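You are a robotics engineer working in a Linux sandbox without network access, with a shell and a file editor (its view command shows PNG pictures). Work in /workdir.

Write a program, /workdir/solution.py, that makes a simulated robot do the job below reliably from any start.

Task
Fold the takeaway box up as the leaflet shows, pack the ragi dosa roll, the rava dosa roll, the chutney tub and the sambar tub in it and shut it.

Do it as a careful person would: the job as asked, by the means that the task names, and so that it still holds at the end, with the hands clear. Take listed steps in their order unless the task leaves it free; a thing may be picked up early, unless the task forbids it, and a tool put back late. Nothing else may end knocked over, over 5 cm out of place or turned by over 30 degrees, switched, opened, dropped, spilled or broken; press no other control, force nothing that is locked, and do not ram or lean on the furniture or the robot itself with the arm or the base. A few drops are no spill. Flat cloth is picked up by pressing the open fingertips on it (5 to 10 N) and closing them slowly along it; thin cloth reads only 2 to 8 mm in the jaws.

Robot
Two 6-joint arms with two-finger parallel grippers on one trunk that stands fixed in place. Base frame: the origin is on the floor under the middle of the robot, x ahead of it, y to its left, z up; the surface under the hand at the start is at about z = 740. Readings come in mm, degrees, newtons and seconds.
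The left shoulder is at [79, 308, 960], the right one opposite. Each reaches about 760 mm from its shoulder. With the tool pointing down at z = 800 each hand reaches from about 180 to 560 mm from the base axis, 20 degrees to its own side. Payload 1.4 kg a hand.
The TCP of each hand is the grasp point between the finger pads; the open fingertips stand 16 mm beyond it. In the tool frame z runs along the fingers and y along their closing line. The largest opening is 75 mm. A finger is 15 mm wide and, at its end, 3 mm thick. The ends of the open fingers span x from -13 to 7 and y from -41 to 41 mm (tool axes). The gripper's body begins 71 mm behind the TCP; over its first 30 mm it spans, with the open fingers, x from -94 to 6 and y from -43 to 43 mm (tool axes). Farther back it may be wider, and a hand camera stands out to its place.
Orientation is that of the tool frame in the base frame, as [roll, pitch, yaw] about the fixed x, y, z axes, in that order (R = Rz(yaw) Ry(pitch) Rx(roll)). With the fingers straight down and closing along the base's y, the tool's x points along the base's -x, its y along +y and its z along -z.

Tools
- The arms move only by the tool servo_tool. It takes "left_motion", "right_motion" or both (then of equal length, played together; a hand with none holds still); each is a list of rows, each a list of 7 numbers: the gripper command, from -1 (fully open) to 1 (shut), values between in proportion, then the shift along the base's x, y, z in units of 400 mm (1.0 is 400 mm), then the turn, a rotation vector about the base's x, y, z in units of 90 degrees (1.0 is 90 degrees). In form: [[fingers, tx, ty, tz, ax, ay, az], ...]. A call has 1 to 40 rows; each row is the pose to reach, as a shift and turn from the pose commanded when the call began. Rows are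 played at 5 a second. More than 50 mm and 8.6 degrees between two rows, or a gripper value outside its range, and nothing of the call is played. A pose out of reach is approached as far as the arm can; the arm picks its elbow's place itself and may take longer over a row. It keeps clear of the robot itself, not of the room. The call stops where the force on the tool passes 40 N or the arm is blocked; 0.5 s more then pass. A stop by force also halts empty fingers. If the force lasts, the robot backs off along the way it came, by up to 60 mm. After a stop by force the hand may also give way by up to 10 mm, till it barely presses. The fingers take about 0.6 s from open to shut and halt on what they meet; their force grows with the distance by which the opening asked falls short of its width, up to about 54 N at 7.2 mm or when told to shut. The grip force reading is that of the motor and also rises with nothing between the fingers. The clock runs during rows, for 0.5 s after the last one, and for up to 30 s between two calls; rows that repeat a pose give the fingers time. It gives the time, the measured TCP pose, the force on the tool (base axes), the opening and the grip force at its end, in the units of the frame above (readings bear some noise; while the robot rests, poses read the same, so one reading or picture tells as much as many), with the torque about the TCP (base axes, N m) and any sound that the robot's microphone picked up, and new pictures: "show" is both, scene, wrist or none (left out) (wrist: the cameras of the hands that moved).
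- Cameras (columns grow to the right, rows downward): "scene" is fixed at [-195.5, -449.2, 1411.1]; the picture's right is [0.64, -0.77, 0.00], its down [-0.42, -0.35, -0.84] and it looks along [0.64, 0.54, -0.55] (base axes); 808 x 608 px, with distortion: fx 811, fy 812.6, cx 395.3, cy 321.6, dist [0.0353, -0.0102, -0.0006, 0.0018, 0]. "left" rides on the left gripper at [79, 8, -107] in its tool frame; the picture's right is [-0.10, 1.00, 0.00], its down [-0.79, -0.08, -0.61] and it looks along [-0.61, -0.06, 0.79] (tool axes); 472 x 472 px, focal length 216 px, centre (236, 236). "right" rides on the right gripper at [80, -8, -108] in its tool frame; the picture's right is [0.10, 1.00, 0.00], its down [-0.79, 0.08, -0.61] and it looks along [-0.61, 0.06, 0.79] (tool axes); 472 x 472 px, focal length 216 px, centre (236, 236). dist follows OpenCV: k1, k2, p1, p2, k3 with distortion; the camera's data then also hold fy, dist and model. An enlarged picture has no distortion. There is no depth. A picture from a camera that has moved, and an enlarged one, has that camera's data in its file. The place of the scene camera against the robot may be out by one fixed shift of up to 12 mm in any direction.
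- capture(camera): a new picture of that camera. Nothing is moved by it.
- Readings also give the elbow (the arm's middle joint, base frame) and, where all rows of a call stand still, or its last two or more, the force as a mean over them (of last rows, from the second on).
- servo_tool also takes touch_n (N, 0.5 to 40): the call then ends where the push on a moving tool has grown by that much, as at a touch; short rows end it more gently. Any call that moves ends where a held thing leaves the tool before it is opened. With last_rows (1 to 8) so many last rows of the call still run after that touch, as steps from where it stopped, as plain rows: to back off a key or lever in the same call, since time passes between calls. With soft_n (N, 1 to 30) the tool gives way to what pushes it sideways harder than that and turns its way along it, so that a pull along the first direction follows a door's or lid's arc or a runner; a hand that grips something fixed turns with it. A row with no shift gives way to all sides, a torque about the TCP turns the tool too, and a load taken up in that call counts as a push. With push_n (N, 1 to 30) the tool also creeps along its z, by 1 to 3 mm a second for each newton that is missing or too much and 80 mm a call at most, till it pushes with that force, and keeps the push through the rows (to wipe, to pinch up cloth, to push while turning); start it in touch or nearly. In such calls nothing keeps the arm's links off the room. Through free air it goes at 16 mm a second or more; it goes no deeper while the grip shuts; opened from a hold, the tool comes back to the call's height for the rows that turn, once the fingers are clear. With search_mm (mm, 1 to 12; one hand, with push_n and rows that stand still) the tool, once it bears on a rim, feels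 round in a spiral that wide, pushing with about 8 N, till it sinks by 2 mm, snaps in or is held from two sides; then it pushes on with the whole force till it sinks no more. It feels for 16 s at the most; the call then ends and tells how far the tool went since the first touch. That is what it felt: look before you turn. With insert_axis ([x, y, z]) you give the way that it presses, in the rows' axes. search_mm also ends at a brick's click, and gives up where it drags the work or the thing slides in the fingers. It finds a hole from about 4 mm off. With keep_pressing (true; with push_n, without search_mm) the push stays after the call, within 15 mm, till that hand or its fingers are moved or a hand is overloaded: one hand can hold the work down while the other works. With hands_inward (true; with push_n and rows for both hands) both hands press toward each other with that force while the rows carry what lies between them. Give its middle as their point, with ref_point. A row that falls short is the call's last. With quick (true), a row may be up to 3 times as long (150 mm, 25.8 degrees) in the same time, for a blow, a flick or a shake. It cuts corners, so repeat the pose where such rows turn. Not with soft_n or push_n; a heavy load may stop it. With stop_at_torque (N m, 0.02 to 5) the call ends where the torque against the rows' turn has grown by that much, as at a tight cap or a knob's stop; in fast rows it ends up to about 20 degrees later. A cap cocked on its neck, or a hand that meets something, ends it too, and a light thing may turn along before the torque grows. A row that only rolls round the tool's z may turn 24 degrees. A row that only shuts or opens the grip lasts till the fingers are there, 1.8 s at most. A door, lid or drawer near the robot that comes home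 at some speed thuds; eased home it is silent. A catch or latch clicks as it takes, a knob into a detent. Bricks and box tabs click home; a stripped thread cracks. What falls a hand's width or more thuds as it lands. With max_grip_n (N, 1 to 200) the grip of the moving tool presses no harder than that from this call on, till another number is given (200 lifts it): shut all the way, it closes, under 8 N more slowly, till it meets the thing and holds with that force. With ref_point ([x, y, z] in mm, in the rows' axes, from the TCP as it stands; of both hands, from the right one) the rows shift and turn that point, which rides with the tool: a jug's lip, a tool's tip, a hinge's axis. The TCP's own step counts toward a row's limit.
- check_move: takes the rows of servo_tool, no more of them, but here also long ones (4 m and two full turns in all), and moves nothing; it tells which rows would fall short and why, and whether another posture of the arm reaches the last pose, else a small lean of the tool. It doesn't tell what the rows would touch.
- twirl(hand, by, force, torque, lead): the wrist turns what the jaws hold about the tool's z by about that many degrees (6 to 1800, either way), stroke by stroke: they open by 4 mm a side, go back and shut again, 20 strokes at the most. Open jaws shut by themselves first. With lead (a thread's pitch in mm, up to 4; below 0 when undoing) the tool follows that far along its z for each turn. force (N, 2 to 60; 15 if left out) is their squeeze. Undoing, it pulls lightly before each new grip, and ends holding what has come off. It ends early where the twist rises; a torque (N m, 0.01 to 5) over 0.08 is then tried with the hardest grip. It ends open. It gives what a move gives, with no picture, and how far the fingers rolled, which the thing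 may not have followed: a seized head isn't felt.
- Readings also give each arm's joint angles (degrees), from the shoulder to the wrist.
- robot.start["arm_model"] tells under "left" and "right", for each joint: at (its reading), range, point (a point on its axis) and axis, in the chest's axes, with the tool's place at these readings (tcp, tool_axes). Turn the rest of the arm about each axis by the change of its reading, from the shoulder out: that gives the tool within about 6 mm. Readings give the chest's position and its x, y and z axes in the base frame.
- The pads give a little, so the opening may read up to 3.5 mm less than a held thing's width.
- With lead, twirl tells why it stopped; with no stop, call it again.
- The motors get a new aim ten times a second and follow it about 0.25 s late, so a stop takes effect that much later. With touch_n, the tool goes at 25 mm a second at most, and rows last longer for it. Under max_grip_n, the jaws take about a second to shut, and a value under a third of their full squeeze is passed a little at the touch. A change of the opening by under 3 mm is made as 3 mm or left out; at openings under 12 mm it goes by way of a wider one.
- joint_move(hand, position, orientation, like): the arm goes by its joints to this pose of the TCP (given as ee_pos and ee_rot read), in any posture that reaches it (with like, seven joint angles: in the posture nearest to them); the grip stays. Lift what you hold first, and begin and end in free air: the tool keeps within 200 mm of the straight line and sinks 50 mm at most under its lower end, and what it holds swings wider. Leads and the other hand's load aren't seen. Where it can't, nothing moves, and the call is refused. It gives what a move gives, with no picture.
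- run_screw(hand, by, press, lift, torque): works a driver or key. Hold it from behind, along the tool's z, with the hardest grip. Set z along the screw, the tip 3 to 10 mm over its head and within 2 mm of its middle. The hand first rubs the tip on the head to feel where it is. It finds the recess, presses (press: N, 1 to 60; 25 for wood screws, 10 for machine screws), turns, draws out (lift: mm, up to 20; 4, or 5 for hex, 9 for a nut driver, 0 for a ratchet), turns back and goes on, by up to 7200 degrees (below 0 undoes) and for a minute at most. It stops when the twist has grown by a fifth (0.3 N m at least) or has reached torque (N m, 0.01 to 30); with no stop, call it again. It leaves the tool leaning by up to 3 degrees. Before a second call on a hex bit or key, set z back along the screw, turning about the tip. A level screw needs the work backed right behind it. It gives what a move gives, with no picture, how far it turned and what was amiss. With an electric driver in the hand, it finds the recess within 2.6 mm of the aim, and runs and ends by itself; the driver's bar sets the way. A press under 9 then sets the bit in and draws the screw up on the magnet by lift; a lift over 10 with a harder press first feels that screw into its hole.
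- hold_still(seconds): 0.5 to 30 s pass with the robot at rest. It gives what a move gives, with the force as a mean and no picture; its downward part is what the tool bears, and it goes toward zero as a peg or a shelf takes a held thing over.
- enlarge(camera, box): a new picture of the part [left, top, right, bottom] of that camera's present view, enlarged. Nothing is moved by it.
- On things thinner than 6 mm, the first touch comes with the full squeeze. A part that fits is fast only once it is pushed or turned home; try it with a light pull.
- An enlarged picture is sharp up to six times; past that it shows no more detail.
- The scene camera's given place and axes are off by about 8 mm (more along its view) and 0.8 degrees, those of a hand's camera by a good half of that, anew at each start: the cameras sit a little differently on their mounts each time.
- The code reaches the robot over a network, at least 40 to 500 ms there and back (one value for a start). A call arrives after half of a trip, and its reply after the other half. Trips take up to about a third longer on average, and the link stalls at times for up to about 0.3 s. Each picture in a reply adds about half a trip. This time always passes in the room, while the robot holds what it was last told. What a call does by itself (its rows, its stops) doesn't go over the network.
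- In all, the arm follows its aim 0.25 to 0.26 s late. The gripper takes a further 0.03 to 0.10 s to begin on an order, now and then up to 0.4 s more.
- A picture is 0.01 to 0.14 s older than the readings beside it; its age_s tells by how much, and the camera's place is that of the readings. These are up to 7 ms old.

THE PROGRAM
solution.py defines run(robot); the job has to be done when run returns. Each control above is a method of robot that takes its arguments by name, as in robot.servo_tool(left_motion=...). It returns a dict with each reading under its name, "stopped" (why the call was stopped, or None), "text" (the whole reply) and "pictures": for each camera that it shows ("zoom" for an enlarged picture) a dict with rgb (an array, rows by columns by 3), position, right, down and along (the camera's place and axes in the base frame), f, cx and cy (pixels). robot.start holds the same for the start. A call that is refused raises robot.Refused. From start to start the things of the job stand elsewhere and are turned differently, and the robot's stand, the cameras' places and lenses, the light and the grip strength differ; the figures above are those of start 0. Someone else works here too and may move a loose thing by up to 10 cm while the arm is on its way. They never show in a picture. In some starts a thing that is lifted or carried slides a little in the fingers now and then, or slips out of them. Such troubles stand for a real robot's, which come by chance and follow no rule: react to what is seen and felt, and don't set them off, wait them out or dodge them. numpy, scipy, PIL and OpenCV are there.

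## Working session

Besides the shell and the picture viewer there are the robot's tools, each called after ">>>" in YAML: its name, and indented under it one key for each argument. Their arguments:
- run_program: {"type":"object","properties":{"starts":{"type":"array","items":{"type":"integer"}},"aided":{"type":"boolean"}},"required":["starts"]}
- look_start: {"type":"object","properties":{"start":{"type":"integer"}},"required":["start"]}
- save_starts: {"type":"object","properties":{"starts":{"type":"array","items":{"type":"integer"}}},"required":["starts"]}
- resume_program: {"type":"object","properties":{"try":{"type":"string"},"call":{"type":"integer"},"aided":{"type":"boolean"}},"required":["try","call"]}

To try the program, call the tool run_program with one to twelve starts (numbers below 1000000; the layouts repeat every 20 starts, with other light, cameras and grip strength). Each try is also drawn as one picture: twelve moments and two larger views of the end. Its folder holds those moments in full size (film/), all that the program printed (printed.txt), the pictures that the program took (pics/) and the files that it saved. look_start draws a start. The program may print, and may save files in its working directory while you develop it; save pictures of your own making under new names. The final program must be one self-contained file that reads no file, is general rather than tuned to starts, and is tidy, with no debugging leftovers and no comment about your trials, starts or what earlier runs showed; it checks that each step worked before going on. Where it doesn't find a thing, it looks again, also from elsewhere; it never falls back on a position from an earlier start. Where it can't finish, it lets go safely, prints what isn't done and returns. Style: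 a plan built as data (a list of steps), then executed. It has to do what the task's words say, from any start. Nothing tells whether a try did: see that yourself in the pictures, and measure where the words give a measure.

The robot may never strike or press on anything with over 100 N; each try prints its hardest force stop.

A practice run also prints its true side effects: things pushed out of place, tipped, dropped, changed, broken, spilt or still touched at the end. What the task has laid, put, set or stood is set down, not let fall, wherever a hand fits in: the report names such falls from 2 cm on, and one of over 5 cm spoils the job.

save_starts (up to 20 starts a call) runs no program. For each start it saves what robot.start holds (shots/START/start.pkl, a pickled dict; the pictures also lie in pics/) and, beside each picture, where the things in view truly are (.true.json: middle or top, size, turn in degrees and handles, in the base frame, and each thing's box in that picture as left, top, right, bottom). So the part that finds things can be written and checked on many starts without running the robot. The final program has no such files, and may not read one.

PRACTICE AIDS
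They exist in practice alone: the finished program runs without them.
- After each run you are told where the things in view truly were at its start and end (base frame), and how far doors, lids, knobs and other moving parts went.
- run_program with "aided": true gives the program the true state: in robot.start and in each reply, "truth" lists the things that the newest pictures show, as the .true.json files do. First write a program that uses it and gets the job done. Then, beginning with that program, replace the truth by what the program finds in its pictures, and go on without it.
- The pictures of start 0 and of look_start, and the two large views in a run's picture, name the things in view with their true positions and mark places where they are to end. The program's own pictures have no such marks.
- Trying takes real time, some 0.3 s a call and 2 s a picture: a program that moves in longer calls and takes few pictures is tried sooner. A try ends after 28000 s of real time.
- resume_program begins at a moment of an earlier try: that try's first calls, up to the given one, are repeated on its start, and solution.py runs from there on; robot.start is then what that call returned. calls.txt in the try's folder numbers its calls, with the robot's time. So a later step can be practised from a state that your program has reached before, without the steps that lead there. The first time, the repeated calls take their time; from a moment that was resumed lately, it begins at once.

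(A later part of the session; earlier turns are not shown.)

```bash
cd /workdir; sed -n 1,400p s/f_ops.py
```

```text
# ----------------------------------------------------------- moving the box

def glide(box, goal, lags=(1, 1, 1)):
    """Poses (x, y, yaw) from where the box stands to a goal; what has a greater lag changes later on the way."""
    change = np.array([*(goal[:2] - box.origin[:2]), wrap(goal[2] - box.yaw)])
    count = int(max(norm(change[:2]) / 18, abs(change[2]) / 5) * max(lags) ** 0.5) + 2
    return box.place + np.linspace(0, 1, count)[:, None] ** lags * change


def way_round(cell, box, goal, least, straight):
    """The lags of a glide that leaves the box so much room, or None."""
    for lags in [(1, 1, 1)] + [(4, 1, 4), (1, 1, 4), (4, 1, 1), (4, 4, 1), (1, 4, 1), (1, 4, 4)] * (not straight):
        if cell.free(box, glide(box, goal, lags)).min() >= least:
            return lags
    return None


class Carry:
    """Slide the box over the table by one of its standing walls."""

    def __init__(self, cell, box, goal, lags):
        self.cell, self.goal, self.lags = cell, goal, lags
        walls = [(f"{side} side", v) for side in SIDES.values() for v in (0, -35, 35) if box.angles[f"{side} side"] > 65]
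        if box.angles["inner wall"] > 80:
            walls += [("front wall", u) for u in (0, -35, 35)]
        motion = [box.change_to(box.moved(*pose))[::-1] for pose in glide(box, goal, lags)]
        self.grip = WallGrip(cell, box, HANDS, walls, motion)
        self.margin = self.grip.margin

    def run(self):
        cell, grip = self.cell, self.grip
        grip.take()
        changes = [cell.box.change_to(cell.box.moved(*pose)) for pose in glide(cell.box, self.goal, self.lags)]
        cell.arms.go(grip.hand, *((spin @ grip.tip + shift + UP, spin @ grip.R) for shift, spin in changes), rest=1)
        cell.box = cell.box.moved(*self.goal)
        grip.let_go()


class Drag:
    """Slide the flat blank over the table under the fingertips; it cannot be turned this way."""
    WEIGHT = 12.0

    def __init__(self, cell, box, goal):
        self.cell, self.goal, self.shift = cell, goal, np.array([*(goal[:2] - box.origin[:2]), 0])
        self.tip = box.at(0, 60, CARD)
        R, lean = fan((0, 15, 28))
        options = []
        for hand in HANDS:
            margin = np.minimum.reduce([body(hand, self.tip + offset + UP * z, R, 0)[1]
                                        for offset in (0, self.shift) for z in (-10, 90)])
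            score = np.minimum(margin, 40) - 0.5 * lean
            options.append((score.max(), margin[np.argmax(score)], hand, R[np.argmax(score)]))
        _, self.margin, self.hand, self.R = max(options, key=lambda option: option[0])

    def run(self):
        cell, arms, hand = self.cell, self.cell.arms, self.hand
        cell.travel(hand, self.tip + UP * 90, self.R, 0)
        cell.confirm(hand)
        arms.go(hand, (self.tip + UP * 8,), step=20)
        arms.go(hand, pushing(hand, self.tip - UP * 2, self.R, -5 * UP), step=5, rest=1)
        start = arms.pose(hand)[0]
        force = self.WEIGHT * (0.45 * unit(self.shift) - UP)
        shares = np.linspace(0, 1, int(norm(self.shift) / 14) + 2)
        arms.go(hand, pushing(hand, start, self.R, -self.WEIGHT * UP),
                *(pushing(hand, start + self.shift * k, self.R, force) for k in shares), step=15, rest=1)
        end = arms.pose(hand)[0]
        cell.box = cell.box.moved(*(cell.box.origin + end - start)[:2], cell.box.yaw)
        arms.go(hand, (end, self.R), (end + UP * 10,), (end + UP * 90,), step=16)


def arrange(cell, plan, wanted):
    """Plan a piece of work, after bringing the box as near to a wanted (x, y, yaw) as suits it."""
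    for attempt in range(4):
        box, poses, cost = cell.box, cell.box.place[None], [0]
        flat = max(box.angles["left side"], box.angles["right side"]) < 65
        least = min(15, cell.free(box, poses)[0] - 2)
        if wanted is not None:
            x, y, yaw = (wanted[0], -wanted[1], 180 - wanted[2]) if cell.mirrored else wanted
            yaws = [box.yaw] if flat else yaw + np.arange(-50, 51, 10)
            others = np.array(list(itertools.product(x + np.arange(-80, 121, 20), y + np.arange(-240, 241, 20), yaws)))
            poses = np.vstack([poses, others[cell.free(box, others) > max(least, 8)]])
            cost = np.hypot(norm((poses[:, :2] - [x, y]) * [1.5, 1]), 3 * wrap(poses[:, 2] - yaw))
            cost[0] -= 60 + 100 * attempt
        best = (0, None, None, None)
        for rank, index in enumerate(np.argsort(cost)[:500]):
            if rank > 160 and best[0] > 5:
                break
            work, part = plan(box.moved(*poses[index]))
            margin, shift = work.margin + (4 if index == 0 else 0), None
            if index and margin > best[0]:
                lags = way_round(cell, box, poses[index], min(least, 6), flat)
                if lags is None:
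                    continue
                shift = Drag(cell, box, poses[index]) if flat else Carry(cell, box, poses[index], lags)
                margin = min(margin, shift.margin + 6)
            if margin > best[0]:
                best = (margin, work, part, shift)
            if margin >= GOOD:
                break
        margin, work, part, shift = best
        note("arrange", part, box.place, float(margin), shift and shift.goal, quiet=True)
        if work is None:
            break
        if shift:
            shift.run()
            cell.park()
        if not (shift and flat):
            return work, part
        cell.survey()
    raise Trouble("there is no place for the box where the hands can do this")


# ----------------------------------------------------------------- folding

class SideFold:
    """Pry a side wall off the table by its edge and press it right over, so that it springs back upright."""
    KEY_ROWS = [(-62, 90, 8, OPEN, 0, 0), (-62, 0, 8, OPEN, 0, 0), (-52, 0, 8, OPEN, 13, 0), (-30, 35, 8, OPEN, 9, 0),
                (0, 45, 8, 40, 6, 0), (46, 15, 8, 25, 4, -20)]

    def __init__(self, cell, box, name):
        self.cell, self.name, self.margin = cell, name, -100.0
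        s = self.s = signs(name)[0]
        self.ears = [f"{SIDES[s]} {end} ear" for end in ENDS.values()]
        self.loose = [{name: range(0, 111, 4)}] + [{ear: range(-80, 31, 5)} for ear in self.ears]
        tree, options = cell.tree(), []
        for hand, v, camera in itertools.product(HANDS, (0, -25, 25, -50, 50), (1, -1)):
            lane = Lane(cell, hand, box.at(s * SIDE_U, v), -s * box.U, camera)
            work, margin = lane.judge(self.KEY_ROWS, tree)
            on_table = lane.point(-75, 0)[0] - cell.table_edge
            options.append((min(margin, on_table + 10), v, lane, work))
        for margin, v, lane, work in sorted(options, key=lambda option: -min(option[0], 40))[:6]:
            if margin <= max(self.margin, 0):
                continue
            holder = OTHER[lane.hand]
            toward = np.sign((SHOULDER[holder] - box.origin) @ box.V)
            spots = [(s * u, v + toward * dv) for u, dv in ((0, 30), (0, 42), (-12, 42), (0, 54)) if abs(v + toward * dv) < 85]
            hold = Hold(cell, box, holder, spots, work, 20, push=lane.inward * 8)
            if min(margin, hold.margin) > self.margin:
                self.margin, self.lane, self.hold, self.v = min(margin, hold.margin), lane, hold, v
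            if self.margin > 28:
                break

    def press_edge(self, angle, push):
        """Bring the pad against the wall's edge; tells where that edge is."""
        lane = self.lane
        height, down = max(WALL * sin(angle) - 9, 0), -3 * (angle < 10)
        lane.stroke([(-WALL * cos(angle) - 12, height + z, 8, OPEN, 0, down) for z in (3, 0)], step=14, rest=1)
        lane.put(-WALL * cos(angle), height, 8, OPEN, (3, down))
        for share in (0.55, 1):
            lane.put(lane.where()[0], height, 8, OPEN, (push * share, down), step=14)
            if lane.where()[0] > 16 - WALL * cos(angle):
                self.back_off()
                raise Trouble("the finger rode over the wall's edge")
        return lane.where()[0]

    def back_off(self):
        x, z = self.lane.where()
        self.lane.stroke([(x, z + 3, 8, OPEN, 0, 0), (-67, max(z + 3, 20), 8, OPEN, 0, 0)], step=20)

    def pry(self):
        """A brisk lift by friction, after which the edge stays clear of the table."""
        x = self.press_edge(0, 13)
        rows = [(x + WALL * (1 - cos(a)), WALL * sin(a), 8, OPEN, 13, lift) for a, lift in ((5, 3), (13, 3), (22, 2), (30, 1))]
        self.lane.stroke(rows + rows[-1:] + [(x, 27, 8, OPEN, 0, 0), (-66, 22, 8, OPEN, 0, 0)], step=22)

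    def lift(self, start):
        """Carry the edge up by friction till the wall is steep enough to be pushed."""
        lane = self.lane
        x = self.press_edge(start, 12)
        for before, angle in itertools.pairwise([start] + [a for a in (25, 42) if a > start]):
            lane.put(lane.where()[0] + WALL * (cos(before) - cos(angle)), WALL * sin(angle) - 8, 8, OPEN, (12, 0))
            if lane.where()[0] > x + WALL * (cos(start) - cos(angle)) + 28:
                self.back_off()
                raise Trouble("the finger slipped off the wall's edge")

    def run(self):
        cell, lane = self.cell, self.lane
        self.hold.down()
        cell.travel(lane.hand, *lane.pose(-62, 90, 8, OPEN), OPEN)
        cell.confirm(lane.hand)
        lane.crease, lane.inward, lane.hold = cell.box.at(self.s * SIDE_U, self.v), -self.s * cell.box.U, self.hold
        lane.feel_table(-64, 8, OPEN)
        angle = cell.box.angles[self.name]
        if angle < 7:
            self.pry()
            angle = 9
        if angle < 42:
            self.lift(angle)
        for a in (55, 75, 95, 112, 126):
            lane.track(-44 * cos(a) - 1.5, 44 * sin(a), 8, OPEN if a < 80 else 40, (0, -4), (9, 2))
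        for x, z in ((36, 33), (43, 26), (46, 19), (46, 14), (46, 14)):
            lane.track(x, z, 8, 25, (2, -20), (4, 0))
        for a in (150, 125, 105, 88):
            lane.put(-45 * cos(a) - 3, 45 * sin(a) + 2, 8, 25)
        lane.put(-12, 46, 8, 45)
        lane.put(-12, 90, 8, 45, step=25)
        cell.box = cell.box.folded({self.name: 90, **dict.fromkeys(self.ears, -40)})
        self.hold.off()


class GripFold:
    """Grip a panel, turn it far over its crease, bring it back to square and let go."""

    def __init__(self, cell, box, name, goal, grips, schedules, spots, weight):
        """grips: (point, tool axes) on the flat panel; schedules: first and last angles of the other creases."""
        self.cell, self.name, self.margin = cell, name, -100.0
        self.loose = [{other: box.angles[other] + np.arange(-24, 25, 4) for other in schedules[0]}, {name: range(-60, 121, 4)}]
        start, clutter, options = box.angles[name], cell.tree(), []
        for schedule, ahead in itertools.product(schedules, (0, 14)):
            angles = np.r_[np.arange(start + ahead, goal - 4, 8), goal]
            states = [{other: first + (last - first) * k for other, (first, last) in schedule.items()} | {name: angle}
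                      for angle, k in zip(angles, np.linspace(0, 1, len(angles)))]
            frames = self.frames(box, states)
            for hand, grip in itertools.product(HANDS, grips):
                tips, R = self.poses(frames, grip)
                balls, margin = body(hand, tips, R, CARD)
                before, ready = body(hand, tips[0] - np.outer((0, 50), R[0, :, 2]), R[[0, 0]], 48)
                margin = np.minimum.accumulate(np.minimum(margin + 8, 2 * clearance(balls, clutter)))
                count = np.sum(margin > GOOD) - 1
                if ready.min() > 4 and count > 2 and angles[count - 1] > min(start + 60, goal - 13):
                    least = min(margin[count], ready.min() + 10)
                    score = angles[count - 1] + min(least, 30) - 0.3 * ahead
                    options.append((score, least, hand, grip, states[:count], np.concatenate([balls[:count + 1:2], before])))
        for _, margin, hand, grip, states, work in sorted(options, key=lambda option: -option[0])[:5]:
            hold = Hold(cell, box, OTHER[hand], spots, work, weight, [box.folded(states[1]), box.folded(states[-1])])
            if min(margin, hold.margin) > self.margin:
                self.margin, self.hand, self.grip, self.states, self.hold = min(margin, hold.margin), hand, grip, states, hold
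            if self.margin >= GOOD:
                break

    def frames(self, box, states):
        """The panel as it stands now, turned as in the first state; then the panel in each state."""
        frames = [box.folded(state).frame(self.name) for state in states]
        return [(*box.frame(self.name), frames[0][1])] + [(shift, axes, axes) for shift, axes in frames]

    @staticmethod
    def poses(frames, grip):
        shifts, axes, facing = map(np.array, zip(*frames))
        return shifts + axes[..., :2] @ grip[0], facing @ grip[1]

    def way(self, states):
        return list(zip(*self.poses(self.frames(self.cell.box, states), self.grip)))

    def run(self):
        cell, arms, hand, name = self.cell, self.cell.arms, self.hand, self.name
        self.hold.down()
        tip, R = self.way(self.states)[0]
        cell.travel(hand, tip - 50 * R[:, 2], R, 48)
        cell.confirm(hand, *self.states[0])
        over, first, *way = self.way(self.states)
        arms.go(hand, over, (None, None, 16), first, step=18, rest=1)
        arms.go(hand, (None, None, 0), rest=3)
        if not 0.8 < arms.width(hand) < 7:
            raise Trouble(f"the {name} is not in the jaws")
        note(name, hand, self.states[0], self.states[-1], self.margin, true_angles(), quiet=True)
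        arms.go(hand, *way, step=15, rest=8)
        note("  top", arms.width(hand), true_angles(), quiet=True)
        settled = max(0.62 * (self.states[-1][name] - 12), self.states[0][name])
        back = [state for state in self.states[::-1] if state[name] > settled + 3]
        back.append({**(back or self.states)[-1], name: settled})
        way = self.way(back)[1:]
        arms.go(hand, *way, step=15)
        arms.go(hand, (None, None, 30), rest=3)
        tip, R = way[-1]
        arms.go(hand, (tip - 55 * R[:, 2],), step=20)
        cell.box = cell.box.folded({name: settled})
        self.hold.off()


def ear_fold(cell, box, name):
    s, t = signs(name)
    down = np.array([-s, 0.0, 0])
    grips = [(np.array([s * (SIDE_U + 32), t * (EAR_V + 40 + 4 * camera)]), aim(down, np.array([0, t * camera, 0.0])))
             for camera in (1, -1)]
    spots = [(s * u, t * v) for u, v in ((0, -20), (-25, -20), (0, -50), (-30, -50), (-40, 30))]
    return GripFold(cell, box, name, 163, grips, [{f"{SIDES[s]} side": (90, 90)}], spots, 12)


def wing_fold(cell, box, name):
    s = signs(name)[0]
    out, down = np.array([s, 0.0, 0]), np.array([0, -1.0, 0])
    grips = [(np.array([s * (WING_U + 33), 296.0]), aim(mix(down, -out, slant), camera * out))
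             for camera, slant in ((1, 20), (1, 30), (-1, 5))]
    a, b = box.angles["back wall"], box.angles["lid"]
    schedules = [{"back wall": (a + first, a + last), "lid": (b + first / 2, b + last / 2)}
                 for first, last in ((0, 0), (0, 20), (14, 20), (14, 36))]
    spots = [(-s * u, v) for u, v in ((40, -30), (55, -50), (20, -55), (55, 0))]
    return GripFold(cell, box, name, 150, grips, schedules, spots, 16)


def flap_fold(cell, box, name):
    down, across = np.array([0, -1.0, 0]), np.array([1.0, 0, 0])
    grips = [(np.array([camera * u, FLAP_V + 22]), aim(mix(down, across, -0.6 * camera * u), camera * across))
             for camera in (1, -1) for u in (0, 25, 40)]  # off the middle, the fingers' broad side faces away from the wing
    a, b = box.angles["back wall"], box.angles["lid"]
    schedules = [{"back wall": (a + first, a - last), "lid": (b + first / 2, b - last / 2)}
                 for first in (0, 20) for last in (4, 10)]
    spots = [(u, v) for u in (-55, 55) for v in (-50, 0, 50)]
    return GripFold(cell, box, name, 124, grips, schedules, spots, 18)


class FrontFold:
    """Raise the front wall, roll the inner wall over the ears and press its tabs home."""
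    KEY_ROWS = [(-135, 60, 50, 0, 0, 0), (-135, 8, 50, 0, 0, 0), (-60, 24, 50, 0, 6, 0), (-3, 48, 35, 0, 6, 0),
                (-30, 45, 35, 52, 4, -6), (0, 22, 0, 30, 8, -8), (0, 11, 0, 30, 8, -15), (3, 54, 0, 0, 0, -22)]
    loose = [FRONT_CREASES]

    def __init__(self, cell, box, name):
        self.cell, self.margin = cell, -100.0
        tree = cell.tree()
        tipped = turn(box.U, -2.5)
        raised = [(np.eye(3), 0 * UP), (tipped, box.origin - tipped @ box.origin + UP * 38)]
        for hand, u, camera in itertools.product(HANDS, (0, -20, 20), (1, -1)):
            lane = Lane(cell, hand, box.at(u, -END_V), box.V, camera)
            work, margin = lane.judge(self.KEY_ROWS, tree)
            margin = min(margin, 30 - abs(u) / 4)
            if margin <= max(self.margin, 0):
                continue
            hold = Hold(cell, box, OTHER[hand], [(u, v) for v in (20, 35, 50, 65)], work, 18, push=box.V * 6)
            walls = [(f"{side} side", v) for side in SIDES.values() for v in (-30, 10)]
            grip = WallGrip(cell, box, [OTHER[hand]], walls, raised, work[:3])
            if min(margin, hold.margin, grip.margin) > self.margin:
                self.margin, self.lane, self.u = min(margin, hold.margin, grip.margin), lane, u
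                self.hold, self.grip = hold, grip

    def get_under(self):
        """The other hand lifts the box by a side, so that the finger can slip under the front."""
        cell, lane, grip = self.cell, self.lane, self.grip
        lane.feel_table(-135, 50, 0)
        lane.put(-135, 7, 50, 0)
        grip.take()
        lane.crease[:2], lane.inward = cell.box.at(self.u, -END_V)[:2], cell.box.V
        tipped = turn(cell.box.U, -2.5) @ grip.R
        cell.arms.go(grip.hand, (grip.tip + UP * 38, tipped), step=10, rest=1)
        lane.put(-97, 7, 50, 0, step=15)
        cell.arms.go(grip.hand, (grip.tip + UP * 9, tipped), step=8)
        grip.let_go()

    def run(self):
        cell, lane = self.cell, self.lane
        cell.travel(lane.hand, *lane.pose(-135, 60, 50, 0), 0)
        cell.confirm(lane.hand)
        lane.crease, lane.inward = cell.box.at(self.u, -END_V), cell.box.V
        self.get_under()
        self.hold.down(sure=SURE / 2)  # the box is propped up on the finger
        lane.crease[:2], lane.inward, lane.hold = cell.box.at(self.u, -END_V)[:2], cell.box.V, self.hold
        for x, z, lean in ((-92, 17, 50), (-84, 24, 50), (-72, 24, 50), (-60, 24, 50), (-48, 24, 50), (-39, 29, 47), (-29, 36, 43), (-19, 41, 38),
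                           (-11, 45, 35), (-7, 48, 35)):
            lane.track(x, z, lean, 0, (2, -2), (9, 6))
        lane.hold = None
        for x, z, lean, width in ((-8, 64, 35, 0), (0, 82, 35, 20), (10, 83, 35, 52), (20, 78, 35, 52), (28, 68, 33, 52),
                                  (32, 57, 30, 52), (32, 46, 26, 50), (28, 36, 21, 43)):
            lane.track(x, z, lean, width, (0, -9), (4, 1), finger=1)
        for z, lean, width in ((22, 14, 36), (22, 4, 31), (17, 0, 30), (13, 0, 30), (13, 0, 30)):
            lane.track(-3, z, lean, width, (5, -22), (7, -4), rest=1)
        for width in (22, 14, 0, 0):
            lane.put(-2, max(lane.where()[1], 13), 0, width, (4, -3), rest=2)
        if cell.arms.width(lane.hand) > 12:
            raise Trouble("the inner wall does not go down")
        x, z = lane.where() + [cell.arms.width(lane.hand) / 2, 0]
        for sunk, squeeze in enumerate((28, 20, 14, 10)):
            if cell.arms.clicks < 2:
                lane.put(x, z - sunk, 0, 0, (0, -19), rest=2, max_grip_n=squeeze)
        lane.put(x, z, 0, 0)
        lane.put(x - 11, 13, 0, 22, rest=2, max_grip_n=200)
        lane.put(x - 11, 75, 0, 22, step=20)
        lane.put(x, 75, 0, 0, rest=2)
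        lane.put(x, 55, 0, 0)
        for push in (5, 12, 18):
            lane.put(x, max(lane.where()[1], 48), 0, 0, (0, -push), rest=2)
        lane.put(x, 62, 0, 0)
        lane.put(x, 100, 0, 0, step=25)
        note("clicks", cell.arms.clicks, quiet=True)
        if cell.arms.clicks >= 2:
            self.loose = ()
        cell.box = cell.box.folded(dict.fromkeys([*FRONT_CREASES, "left front ear", "right front ear"], 90))
        self.hold.off()


class BackFold:
    """Tilt the tray, set a finger under the lid near its hinge and lower the tray; then push the lid on over."""
    TILT, REACH = 40, 112
    APPROACH = [(-335, 90, 50), (-265, 100, 60), (-190, 115, 68)]
    RAISING = [(40, 36, 72), (32, 42, 70), (22, 48, 68), (11, 54, 66), (0, 60, 62), (0, 72, 58), (0, 84, 55), (0, 95, 52)]
    CLOSING = [(25, 120, 50), (37, 120, 45), (48, 116, 40), (58, 110, 35), (68, 104, 30), (78, 98, 30)]
    loose = [BACK_CREASES]

    def __init__(self, cell, box, name):
        self.cell, self.margin = cell, -100.0
        tree = cell.tree()
        rows = [*self.APPROACH, *(self.raising(*state) for state in self.RAISING), *map(self.closing, self.CLOSING)]
        motion = [self.tilted(box, angle) for angle in (0, self.TILT / 2, self.TILT)]
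        for hand, u, camera in itertools.product(HANDS, (0, -25, 25), (1, -1)):
            lane = Lane(cell, hand, box.at(u, END_V), -box.V, camera)
            work, margin = lane.judge([(*row, 0, 3, 0) for row in rows], tree)
            margin = min(margin, 30 - abs(u) / 4)
            if margin <= max(self.margin, 0):
                continue
            grip = WallGrip(cell, box, [OTHER[hand]], [("front wall", u)], motion, work[:len(rows) - 3])
```

```bash
cd /workdir; sed -n 400,750p s/f_ops.py; cat s/g_plan.py
```

```text
            grip = WallGrip(cell, box, [OTHER[hand]], [("front wall", u)], motion, work[:len(rows) - 3])
            if min(margin, grip.margin) > self.margin:
                self.margin, self.lane, self.grip, self.u = min(margin, grip.margin), lane, grip, u

    @staticmethod
    def tilted(box, angle):
        spin, pivot = turn(box.U, angle), box.at(0, -END_V)
        return spin, pivot - spin @ pivot

    def raising(self, tilt, rise, lean):
        return (2 * END_V * (1 - cos(tilt)) - self.REACH * cos(rise) - 4, 2 * END_V * sin(tilt) + self.REACH * sin(rise), lean)

    @staticmethod
    def closing(state):
        angle, along, lean = state
        return along * sin(angle) - 2, 56 + along * cos(angle), lean

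    def run(self):
        cell, arms, lane, grip = self.cell, self.cell.arms, self.lane, self.grip
        grip.take()
        box = cell.box
        lane.crease, lane.inward = box.at(self.u, END_V), -box.V
        cell.travel(lane.hand, *lane.pose(*self.APPROACH[0], 0), 0)

        def holder(tilt, push=0 * UP, at=None):
            spin, shift = self.tilted(box, tilt)
            return pushing(grip.hand, spin @ grip.tip + shift, spin @ grip.R, push, at)

        def push(x, z, lean, tilt, rise, newtons):
            force = newtons * mix(UP, lane.inward, rise)
            arms.move({lane.hand: [pushing(lane.hand, *lane.pose(x, z, lean, 0), force)],
                       grip.hand: [holder(tilt, -force, lane.point(x, z))]}, step=20)
            trace(lane, -1)

        arms.go(grip.hand, *(holder(tilt) for tilt in np.linspace(0, self.TILT, 9)), step=20)
        lane.stroke([(*row, 0, 0, 0) for row in self.APPROACH[1:]], step=30)
        for i, (tilt, rise, lean) in enumerate(self.RAISING):
            push(*self.raising(tilt, rise, lean), tilt, rise, min(2 * i, 4))
        for state in self.CLOSING[:2]:
            push(*self.closing(state), 0, 90 + state[0], 3)
        arms.go(grip.hand, (grip.tip, grip.R))
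        arms.go(grip.hand, (None, None, 44), rest=2)
        away = grip.tip + UP * 42
        arms.go(grip.hand, (away - box.V * 12,), (away - box.V * 70,), step=15)
        for state in self.CLOSING[2:]:
            lane.put(*self.closing(state), 0, (1, -3), step=15)
        lane.stroke([(*self.closing(state), 0, 0, -3) for state in self.CLOSING[-2:1:-1]], step=25)
        arms.go(grip.hand, (away - box.V * 12, None, 70), (grip.tip - box.V * 12,), (grip.tip - box.V * 4, None, 0), step=20, rest=3)
        lane.stroke([(x, z, 50, 0, 0, 0) for x, z in ((60, 150), (20, 170), (-30, 175), (-90, 175), (-130, 190))], step=30)
        grip.let_go()
        cell.box = box.folded({"back wall": 43, "lid": 35})


# ----------------------------------------------------------------- packing

PLACES = {"ragi dosa roll": (55, 4), "rava dosa roll": (10, 4), "chutney tub": (-46, 40), "sambar tub": (-46, -33)}


def misplacement(cell, name):
    """How far a thing is from its place in the box, where it leaves room for the rest, the wings and the flap."""
    if name not in cell.packed:
        return 1000.0
    du, dv, yaw = np.subtract(cell.packed[name], (*PLACES[name], 0))
    return max(abs(du) + 70 * abs(sin(yaw)) * ("roll" in name), 0.7 * abs(dv))


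class Pack:
    """Take a roll or a tub and set it down at its place in the box; a roll is to lie along v."""
    loose = ()

    def __init__(self, cell, box, name):
        self.cell, self.name, self.margin, best = cell, name, -100.0, -1e9
        contents = cell.contents(box)
        thing = self.thing = contents.pop(name, None) or cell.things[name]
        self.roll = "roll" in name
        self.opening, self.squeeze = (44 if name in cell.packed else 50, 4.5) if self.roll else (72, 9)
        across = thing.yaw + (np.array([0, 180]) if self.roll else np.arange(0, 360, 20))
        placed = box.yaw + (np.array([0, 180]) if self.roll else np.arange(0, 360, 30))
        leans, cants = (0, 12, -12, 24, -24, 36, -36, 46, -46), (0, 12, -12, 24, -24) if self.roll else (0,)
        across, placed, lean, cant = np.array(list(itertools.product(across, placed, leans, cants))).T

        def axes(closing):
            along = heading(closing + 90)
            return aim(mix(mix(-UP, heading(closing), cant), along, lean), along)

        R0, R1 = axes(across), axes(placed)
        height = np.maximum(overhang(R0) + 3 + 25 * np.abs(sin(cant)), 7)
        offset = times(height, UP) + times(8 * np.tan(np.radians(np.abs(lean))), R0[..., 2] * [1, 1, 0])
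        pick = thing.foot + offset
        put = box.at(*PLACES[name], CARD + 1) + np.einsum("nij,nkj,nk->ni", R1, R0, offset)
        tree = cKDTree(np.vstack([cell.clutter(name, "platter"), box.points(without=("base",))]
                                 + [other.points for other in contents.values()]))
        for hand in HANDS:
            margin = np.full(len(R0), 40.0)
            for tips, R, width in ((pick, R0, self.opening), (self.stand_off(pick, R0), R0, self.opening),
                                   (pick + UP * 40, R0, self.opening),
                                   *((put + UP * lift, R1, thing.size[0] + 6) for lift in (0, 35, 70))):
                balls, room = body(hand, tips, R, width)
                floor = (balls[:, :, 2] - RADII)[:, BEHIND > 25].min(axis=1) - cell.level
                margin = np.minimum.reduce([margin, room + 12, 3 * clearance(balls, tree) + 12, 3 * floor])
            score = np.minimum(margin, 24) - 0.15 * np.abs(lean) - 0.4 * np.abs(cant)
            i = np.argmax(score)
            if score[i] > best:
                best, self.margin, self.hand = score[i], margin[i], hand
                self.pick, self.put = (pick[i], R0[i]), (put[i], R1[i])

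    @staticmethod
    def stand_off(tip, R):
        return tip + 30 * (UP - R[..., 2])

    def take(self):
        cell, arms, hand, name, (tip, R) = self.cell, self.cell.arms, self.hand, self.name, self.pick
        cell.travel(hand, self.stand_off(tip, R), R, self.opening)
        seen = self.thing
        for height in (32, 0):
            before = seen
            cell.things.pop(name, None), cell.packed.pop(name, None)
            seen = cell.spot(name, [cell.look(hand)]) and {**cell.things, **cell.contents()}[name]
            askew = seen and self.roll * wrap(2 * (seen.yaw - before.yaw)) / 2
            if not seen or norm(seen.foot - before.foot) > 10 + height / 2 or abs(askew) > 12:
                raise Trouble(f"the {name} is not where it was")
            tip, R = seen.foot + turn(UP, askew) @ (tip - before.foot), turn(UP, askew) @ R
            arms.go(hand, (tip + height * (UP - R[:, 2] / 4), R), step=12, rest=1)
        arms.go(hand, (None, None, 0), rest=8, max_grip_n=self.squeeze)
        note("  held", arms.width(hand), arms.reading[hand + "_finger_force"], quiet=True)
        cell.things.pop(name, None), cell.packed.pop(name, None)
        self.pick, self.load = (tip, R), (seen.points[::3] - tip) @ R
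        if not self.holding():
            raise Trouble(f"the {name} is not in the jaws")

    def holding(self):
        return abs(self.cell.arms.width(self.hand) - self.thing.size[0] + 2) < 9

    def set_down(self, tip, R):
        arms, hand = self.cell.arms, self.hand
        with contextlib.suppress(Trouble):
            arms.go(hand, (tip + UP * 12, R), step=15, carrying=True)
            arms.go(hand, (tip,), step=5, rest=1, carrying=True)
        note("  at", arms.width(hand), arms.force(hand, tip), quiet=True)
        arms.go(hand, (None, None, max(arms.width(hand), self.thing.size[0] - 5) + 9), rest=4, max_grip_n=200)
        arms.go(hand, (tip + UP * 70,), step=15)

    def carry(self, tip, R):
        cell = self.cell
        cell.arms.travel(self.hand, tip + UP * 70, R, 0, cell.tree(cell.box), cell.level, self.load)
        if not self.holding():
            raise Trouble(f"the {self.name} slipped out of the jaws")

    def run(self):
        cell, arms, hand, box, (tip, R) = self.cell, self.cell.arms, self.hand, self.cell.box, self.put
        note("pack", self.name, hand, self.margin, self.pick[1][:, 2], quiet=True)
        self.take()
        try:
            arms.go(hand, (self.pick[0] + UP * 40,), step=12, carrying=True)
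            self.carry(tip, R)
            cell.confirm(hand, held=tip + UP * 70 + self.load @ R.T)
        except Trouble:
            cell.lost = arms.pose(hand)[0] * [1, 1, 0] + UP * TABLE
            if self.holding():
                self.carry(*self.pick)
                self.set_down(*self.pick)
            raise
        shift, spin = box.change_to(cell.box)
        self.set_down(spin @ tip + shift, spin @ R)


# ---------------------------------------------------------------- shutting

def lid_turn(box):
    return box.angles["back wall"] + box.angles["lid"]


class Clamp:
    """An open hand astride an edge of the lid: one finger on the lid, the other's pad against what hangs from it."""
    AXES = fan((20, 30, 40, 50, 60, 70), range(0, 360, 15), range(0, 360, 10))[0] * [[1], [-1], [-1]]

    def __init__(self, hand, point, away, way, depths, shares):
        """way: (box, tree, gap, above) all along the work; shares: how much the hand may turn along with the lid."""
        self.hand, self.point, self.away = hand, np.array([*point, 0.0]), np.array([*away, 0.0])
        bearing = [state for state, _, gap, _ in way if gap < 0]
        self.middle, self.margin, best = (lid_turn(bearing[0]) + lid_turn(bearing[-1])) / 2, -100.0, (-1e9, None)
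        for self.width, self.share in itertools.product((52, 63, 74), shares):
            self.R = self.AXES
            for state in bearing[0], bearing[-1]:
                R, span = self.axes(state)
                depth = (span + self.pad_end(R, -self.away) - self.pad_end(R, UP))[:, 2] - CARD / 2
                self.R = self.R[(depths[0] < depth) & (span[:, 2] < depths[1]) & (span @ self.away > 0.7 * self.width)
                                & (R[..., 2] @ self.away < -0.25) & (R[:, 2, 2] > 0.25)]
            margin, swept = np.full(len(self.R), 40.0), []
            for state, tree, gap, above in way if len(self.R) else ():
                balls, room = body(hand, *self.pose(state, gap, above), self.width)
                margin = np.minimum.reduce([margin, room + 4, 3 * clearance(balls, tree, True) + 18])
                swept.append(balls)
            aside = swept and swept[-2][:, -7:, 1].mean(axis=1) * np.sign(SHOULDER[hand][1])
            for i in np.argsort(-np.minimum(margin, 24) - 0.03 * np.array(aside))[:1]:
                score = min(margin[i], 24) + 0.03 * aside[i]
                if score > best[0]:
                    best = score, (self.R[i], self.width, self.share, margin[i], np.array(swept)[:, i])
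        if best[1]:
            self.R, self.width, self.share, self.margin, self.balls = best[1]

    @staticmethod
    def pad_end(R, way):
        """From the middle of a pad's edge to the end of it that lies foremost in a direction."""
        return times(10 * np.tanh(8 * R[..., 0] @ way) - 3, R[..., 0])

    def axes(self, state):
        """The tool's axes, and the line from the finger on the lid to the other, in the lid's frame."""
        R = turn([1, 0, 0], (self.share - 1) * (lid_turn(state) - self.middle)) @ self.R
        return R, times(self.width * np.sign(R[..., 1] @ self.away), R[..., 1])

    def pose(self, state, gap, above=0):
        """The pose with one finger so high over the lid and the other so far outside the crease."""
        (R, span), (shift, axes) = self.axes(state), state.frame("lid")
        tip = self.point + gap * self.away - self.pad_end(R, -self.away) - span / 2
        tip[..., 2] = span[..., 2] / 2 - self.pad_end(R, UP)[..., 2] - CARD / 2 - above
        return shift + tip @ axes.T, axes @ R

    def row(self, state, gap, above=0, push=0):
        return (*pushing(self.hand, *self.pose(state, gap, above), state.frame("lid")[1] @ self.away * -push), self.width)

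    def short(self, arms, state, gap):
        """How far the hand stays outside a pose, and how far back along its fingers."""
        tip, R = self.pose(state, gap)
        miss = arms.pose(self.hand)[0] - tip
        return miss @ state.frame("lid")[1] @ self.away, -miss @ R[:, 2]


class Lower:
    """Lower the lid with both hands holding the wings in, till the wings are between the sides."""
    SINKING = [(76, 43), (83, 46), (88, 51), (90, 58), (90, 66)]
    SLIDE = 14.0  # how far the lid draws the box along
    loose = LID_CREASES

    def __init__(self, cell, box, name):
        self.cell, self.margin = cell, -100.0
        rising, sinking = self.states(box)
        way = [(rising[0], 34, 24), (rising[0], 24, 0), (rising[-1], 34, 24), (rising[-1], 24, 0),
               (sinking[0], -7, 0), (sinking[2], -7, 0), (sinking[-1], -7, 0), (sinking[-1], 30, 30)]
        way = [(state, cell.tree(state), gap, above) for state, gap, above in way]
        sides = {hand: int(np.sign(box.U[1] * SHOULDER[hand][1])) or 1 for hand in HANDS}

        def clamp(hand, way):
            return Clamp(hand, (sides[hand] * WING_U, LID_V + 124), (sides[hand], 0), way, (23, 40), (0, 0.35))

        for first in HANDS:
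            clamps = clamp(first, way[:2] + way[3:]), clamp(OTHER[first], way[2:])
            margin = min(clamp.margin for clamp in clamps)
            if margin > max(self.margin, 0):
                margin = min(margin, *(arm_gap(clamps[0].balls[i], clamps[1].balls[i]) + 14 for i in (-4, -3, -2)))
            if margin > self.margin:
                self.margin, self.clamps = margin, clamps
            if self.margin >= GOOD:
                break
        if self.margin > 0:
            self.margin = min(self.margin, max(Shut(cell, sinking[-1], name).margin, 0) + 6)

    def states(self, box):
        """The box on the lid's way up to where the wings are squeezed in, and on its way down from there."""
        first = np.array([box.angles["back wall"], box.angles["lid"]])
        lid = np.clip(first[1] + 9, 40, 50)
        rising = [box.folded({"back wall": a, "lid": b}) for a, b in np.linspace(first, (max(108 - lid, first[0]), lid), 5)]
        inside = rising[-1].folded({f"{side} lid wing": 100 for side in SIDES.values()})
        return rising, [inside] + [inside.moved(*(box.origin - k * self.SLIDE * box.V)[:2], box.yaw).folded({"back wall": a, "lid": b})
                                   for k, (a, b) in zip(np.linspace(0, 1, len(self.SINKING)), self.SINKING)]

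    def run(self):
        cell, arms, (first, second) = self.cell, self.cell.arms, self.clamps
        note("lower", self.margin, *[(c.hand, c.width, c.share, c.R.round(2).T.tolist()) for c in self.clamps], quiet=True)
        cell.travel(first.hand, *first.row(cell.box, 34, 24))
        cell.confirm(first.hand, "back wall", "lid")
        rising = self.states(cell.box)[0]
        arms.go(first.hand, first.row(cell.box, 34, 20), first.row(cell.box, 24, 10), *(first.row(state, 24) for state in rising), step=15)
        cell.box = rising[-1]
        cell.travel(second.hand, *second.row(cell.box, 34, 24))
        cell.confirm(second.hand)
        sinking = self.states(rising[0].moved(*cell.box.place))[1]
        arms.go(second.hand, second.row(cell.box, 24, 8), step=15)
        arms.move({c.hand: [c.row(sinking[0], 16), c.row(sinking[0], -7, 0, 7)] for c in self.clamps}, step=7, rest=1)
        for state in sinking:
            arms.move({c.hand: [c.row(state, -7, 0, 7)] for c in self.clamps}, step=10, rest=1)
            note("down", true_angles(), TRUTH.get("takeaway box", {}).get("centre"), state.place, *[np.array(c.short(arms, state, -7)) for c in self.clamps], quiet=True)
            if min(c.short(arms, state, -7)[1] for c in self.clamps) > 6:
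                break
        arms.move({c.hand: [c.row(state, 8), c.row(state, 22, 12), c.row(state, 30, 30)] for c in self.clamps}, step=10)
        cell.box = state.folded({"back wall": 87, "lid": 60, "left lid wing": 89, "right lid wing": 89})


class Shut:
    """One hand stands behind the box while the other tucks the flap in and presses the lid home."""
    loose = LID_CREASES

    def __init__(self, cell, box, name):
        self.cell, self.margin = cell, -100.0
        way = [(box, 30, 30), (self.state(box, 69, box.angles["lid flap"]), 28, 0), (self.state(box, 69), -12, 0),
               (self.state(box, 81), -12, 0), (self.state(box, 81), 10, 40)]
        way = [(state, cell.tree(state), gap, above) for state, gap, above in way]
        for u, hand in itertools.product((0, -30, 30), HANDS):
            clamp = Clamp(hand, (u, FLAP_V), (0, 1), way, (20, 28), (1,))
            if clamp.margin > max(self.margin, 0):
                hold = Hold(cell, box, OTHER[hand], [(u, END_V + CARD)], clamp.balls, 12, facing=-box.V)
                if min(clamp.margin, hold.margin) > self.margin:
                    self.margin, self.clamp, self.hold = min(clamp.margin, hold.margin), clamp, hold
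            if self.margin >= GOOD:
                break

    @staticmethod
    def state(box, lid, flap=110):
        return box.folded({"back wall": 90, "lid": lid, "lid flap": flap})

    def tuck(self):
        """Bend the flap in and lower it behind the front wall; where it lands on the wall, bend it farther."""
        arms, clamp, box = self.cell.arms, self.clamp, self.cell.box
        start, high = self.state(box, max(lid_turn(box) - 89, 69)), self.state(box, 69)
        arms.go(clamp.hand, clamp.row(box, 28, 12), clamp.row(start, 28), step=10, rest=1)
        for gap, push in ((-11, 7), (-15, 10), (-19, 13)):
            arms.go(clamp.hand, clamp.row(start, gap / 2, 0, push / 2), clamp.row(high, gap, 0, push), step=6, rest=2)
            for start in [self.state(box, lid) for lid in (73, 77, 79, 81)]:
                note("in", true_angles(), TRUTH.get("takeaway box", {}).get("centre"), np.array(clamp.short(arms, start, gap)), quiet=True)
                arms.go(clamp.hand, clamp.row(start, gap, 0, push), step=6, rest=1)
                if clamp.short(arms, start, gap)[1] > 5:
                    break
            else:
                note("in", true_angles(), TRUTH.get("takeaway box", {}).get("centre"), np.array(clamp.short(arms, start, gap)), quiet=True)
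                return arms.go(clamp.hand, clamp.row(start, 0), clamp.row(start, 10, 6), clamp.row(start, 10, 30), step=8)
        raise Trouble("the flap does not go in")

    def run(self):
        cell, arms, clamp, hand = self.cell, self.cell.arms, self.clamp, self.clamp.hand
        note("shut", self.margin, hand, clamp.point, clamp.width, clamp.R.round(2).T.tolist(), self.hold.R[:, 2].round(2).tolist(), quiet=True)
        self.hold.down()
        cell.travel(hand, *clamp.row(cell.box, 30, 30))
        cell.confirm(hand, "back wall", "lid", "lid flap")
        if lid_turn(cell.box) < 171 or cell.box.angles["lid flap"] < 67:
            self.tuck()
        R = clamp.pose(self.state(cell.box, 81), 0)[1]
        cell.box = self.state(cell.box, 90, 90)
        spot = cell.box.on("lid", (clamp.point[0], FLAP_V - 35)) + UP * (CARD / 2 + overhang(R))
        arms.go(hand, (spot + UP * 45, R, 0), rest=3)
        note("off", true_angles(), TRUTH.get("takeaway box", {}).get("centre"), quiet=True)
        arms.go(hand, (spot + UP * 8,), pushing(hand, spot, R, -5 * UP), step=6, rest=2)
        note("home", true_angles(), TRUTH.get("takeaway box", {}).get("centre"), arms.pose(hand)[0] - spot, quiet=True)
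        arms.go(hand, (spot + UP * 5, R), (spot + UP * 60,), step=12)
        self.hold.off()
        note("free", true_angles(), TRUTH.get("takeaway box", {}).get("centre"), quiet=True)


# ---------------------------------------------------------------- the plan

# A step works on its parts, in the order that suits the hands, till each one's progress has reached the aim.
# If that fails in so many tries, the least will do. place: where the box had best stand, front wall to the left.
Step = collections.namedtuple("Step", "what work parts progress aim least tries place")


def angle(cell, name):
    return cell.box.angles[name]


def front_rolled(cell, name):
    rolled = min(cell.box.angles[crease] + 15 * (crease != "front wall") for crease in FRONT_CREASES)
    return rolled if cell.arms.clicks >= 2 else min(rolled, 82)


def lid_lowered(cell, name):
    angles = cell.box.angles
    return min(angles["back wall"] + 8, angles["lid"] + 36, angles["left lid wing"], angles["right lid wing"])


def lid_shut(cell, name):
    angles = cell.box.angles
    return min(lid_turn(cell.box) - 90, *(angles[name] + 20 for name in ("lid flap", "left lid wing", "right lid wing")))


def packed(cell, name):
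    return -misplacement(cell, name)


def panels(ending):
    return [name for name in NAMES if name.endswith(ending)]


PLAN = [
    Step("stand the side walls up", SideFold, panels("side"), angle, 84, 78, 6, (390, 40, 170)),
    Step("fold the four ears in", ear_fold, panels("ear"), angle, 82, 76, 4, (390, 40, 180)),
    Step("roll the front wall over the ears", FrontFold, ["front wall"], front_rolled, 84, 80, 3, (390, 40, 180)),
    Step("raise the back wall and the lid", BackFold, ["back wall"], angle, 32, 24, 3, (390, 100, 180)),
    Step("fold the lid's wings", wing_fold, panels("wing"), angle, 62, 52, 3, (365, 0, 270)),
    Step("fold the lid's flap", flap_fold, ["lid flap"], angle, 60, 50, 3, (365, 0, 270)),
    *(Step(f"pack the {name}", Pack, [name], packed, -11, -22, 5, (365, 0, 270)) for name in PLACES),
    Step("lower the lid, wings inside", Lower, ["lid"], lid_lowered, 83, 80, 4, (385, 0, 268)),
    Step("shut the lid, flap inside", Shut, ["lid"], lid_shut, 87, 84, 5, None),
]


def carry_out(cell, step):
    tries = dict.fromkeys(step.parts, step.tries)
    while todo := [part for part in step.parts if tries[part] and step.progress(cell, part) < step.aim]:
        def best_work(box):
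            return max(((step.work(cell, box, part), part) for part in todo), key=lambda pair: pair[0].margin)

        work, part, former = None, todo[0], cell.box
        note_state(cell, step.what)
        try:
            work, part = arrange(cell, best_work, step.place)
            work.run()
            cell.park()
        except Trouble as trouble:
            print(f"{part}: {trouble}")
            cell.retreat()
        tries[part] -= 1
        cell.survey(work.loose if work else (), former)
        if part in PLACES and part not in {**cell.things, **cell.packed}:
            cell.seek(part, [cell.box.origin] + [cell.lost] * (cell.lost is not None))
        note(f"{cell.arms.reading['t']:.0f}s", AB(part), f"{step.progress(cell, part):.0f}", *([f"({TRUTH[part]['now']:.0f})"] if "now" in TRUTH.get(part, {}) else []), same_line=True)
    if min(step.progress(cell, part) for part in step.parts) < step.least:
        raise Trouble("it did not come out as it should")


def run(robot):
    cell, steps = Cell(robot), list(PLAN)
    try:
        for offset in (0, 60, -50):
            try:
                cell.explore(offset)
                break
            except Trouble as trouble:
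                print(f"looking round: {trouble}")
                cell.retreat()
        else:
            raise Trouble("the things of the job were not found")
        cell.mirrored = abs(wrap(cell.box.yaw)) < 90
        while steps:
            carry_out(cell, steps[0])
            steps.pop(0)
        print("The box is folded, packed and shut.")
    except Trouble as trouble:
        cell.retreat()
        print(f"Stopped, as {trouble}. Not done: " + "; ".join(step.what for step in steps))
```

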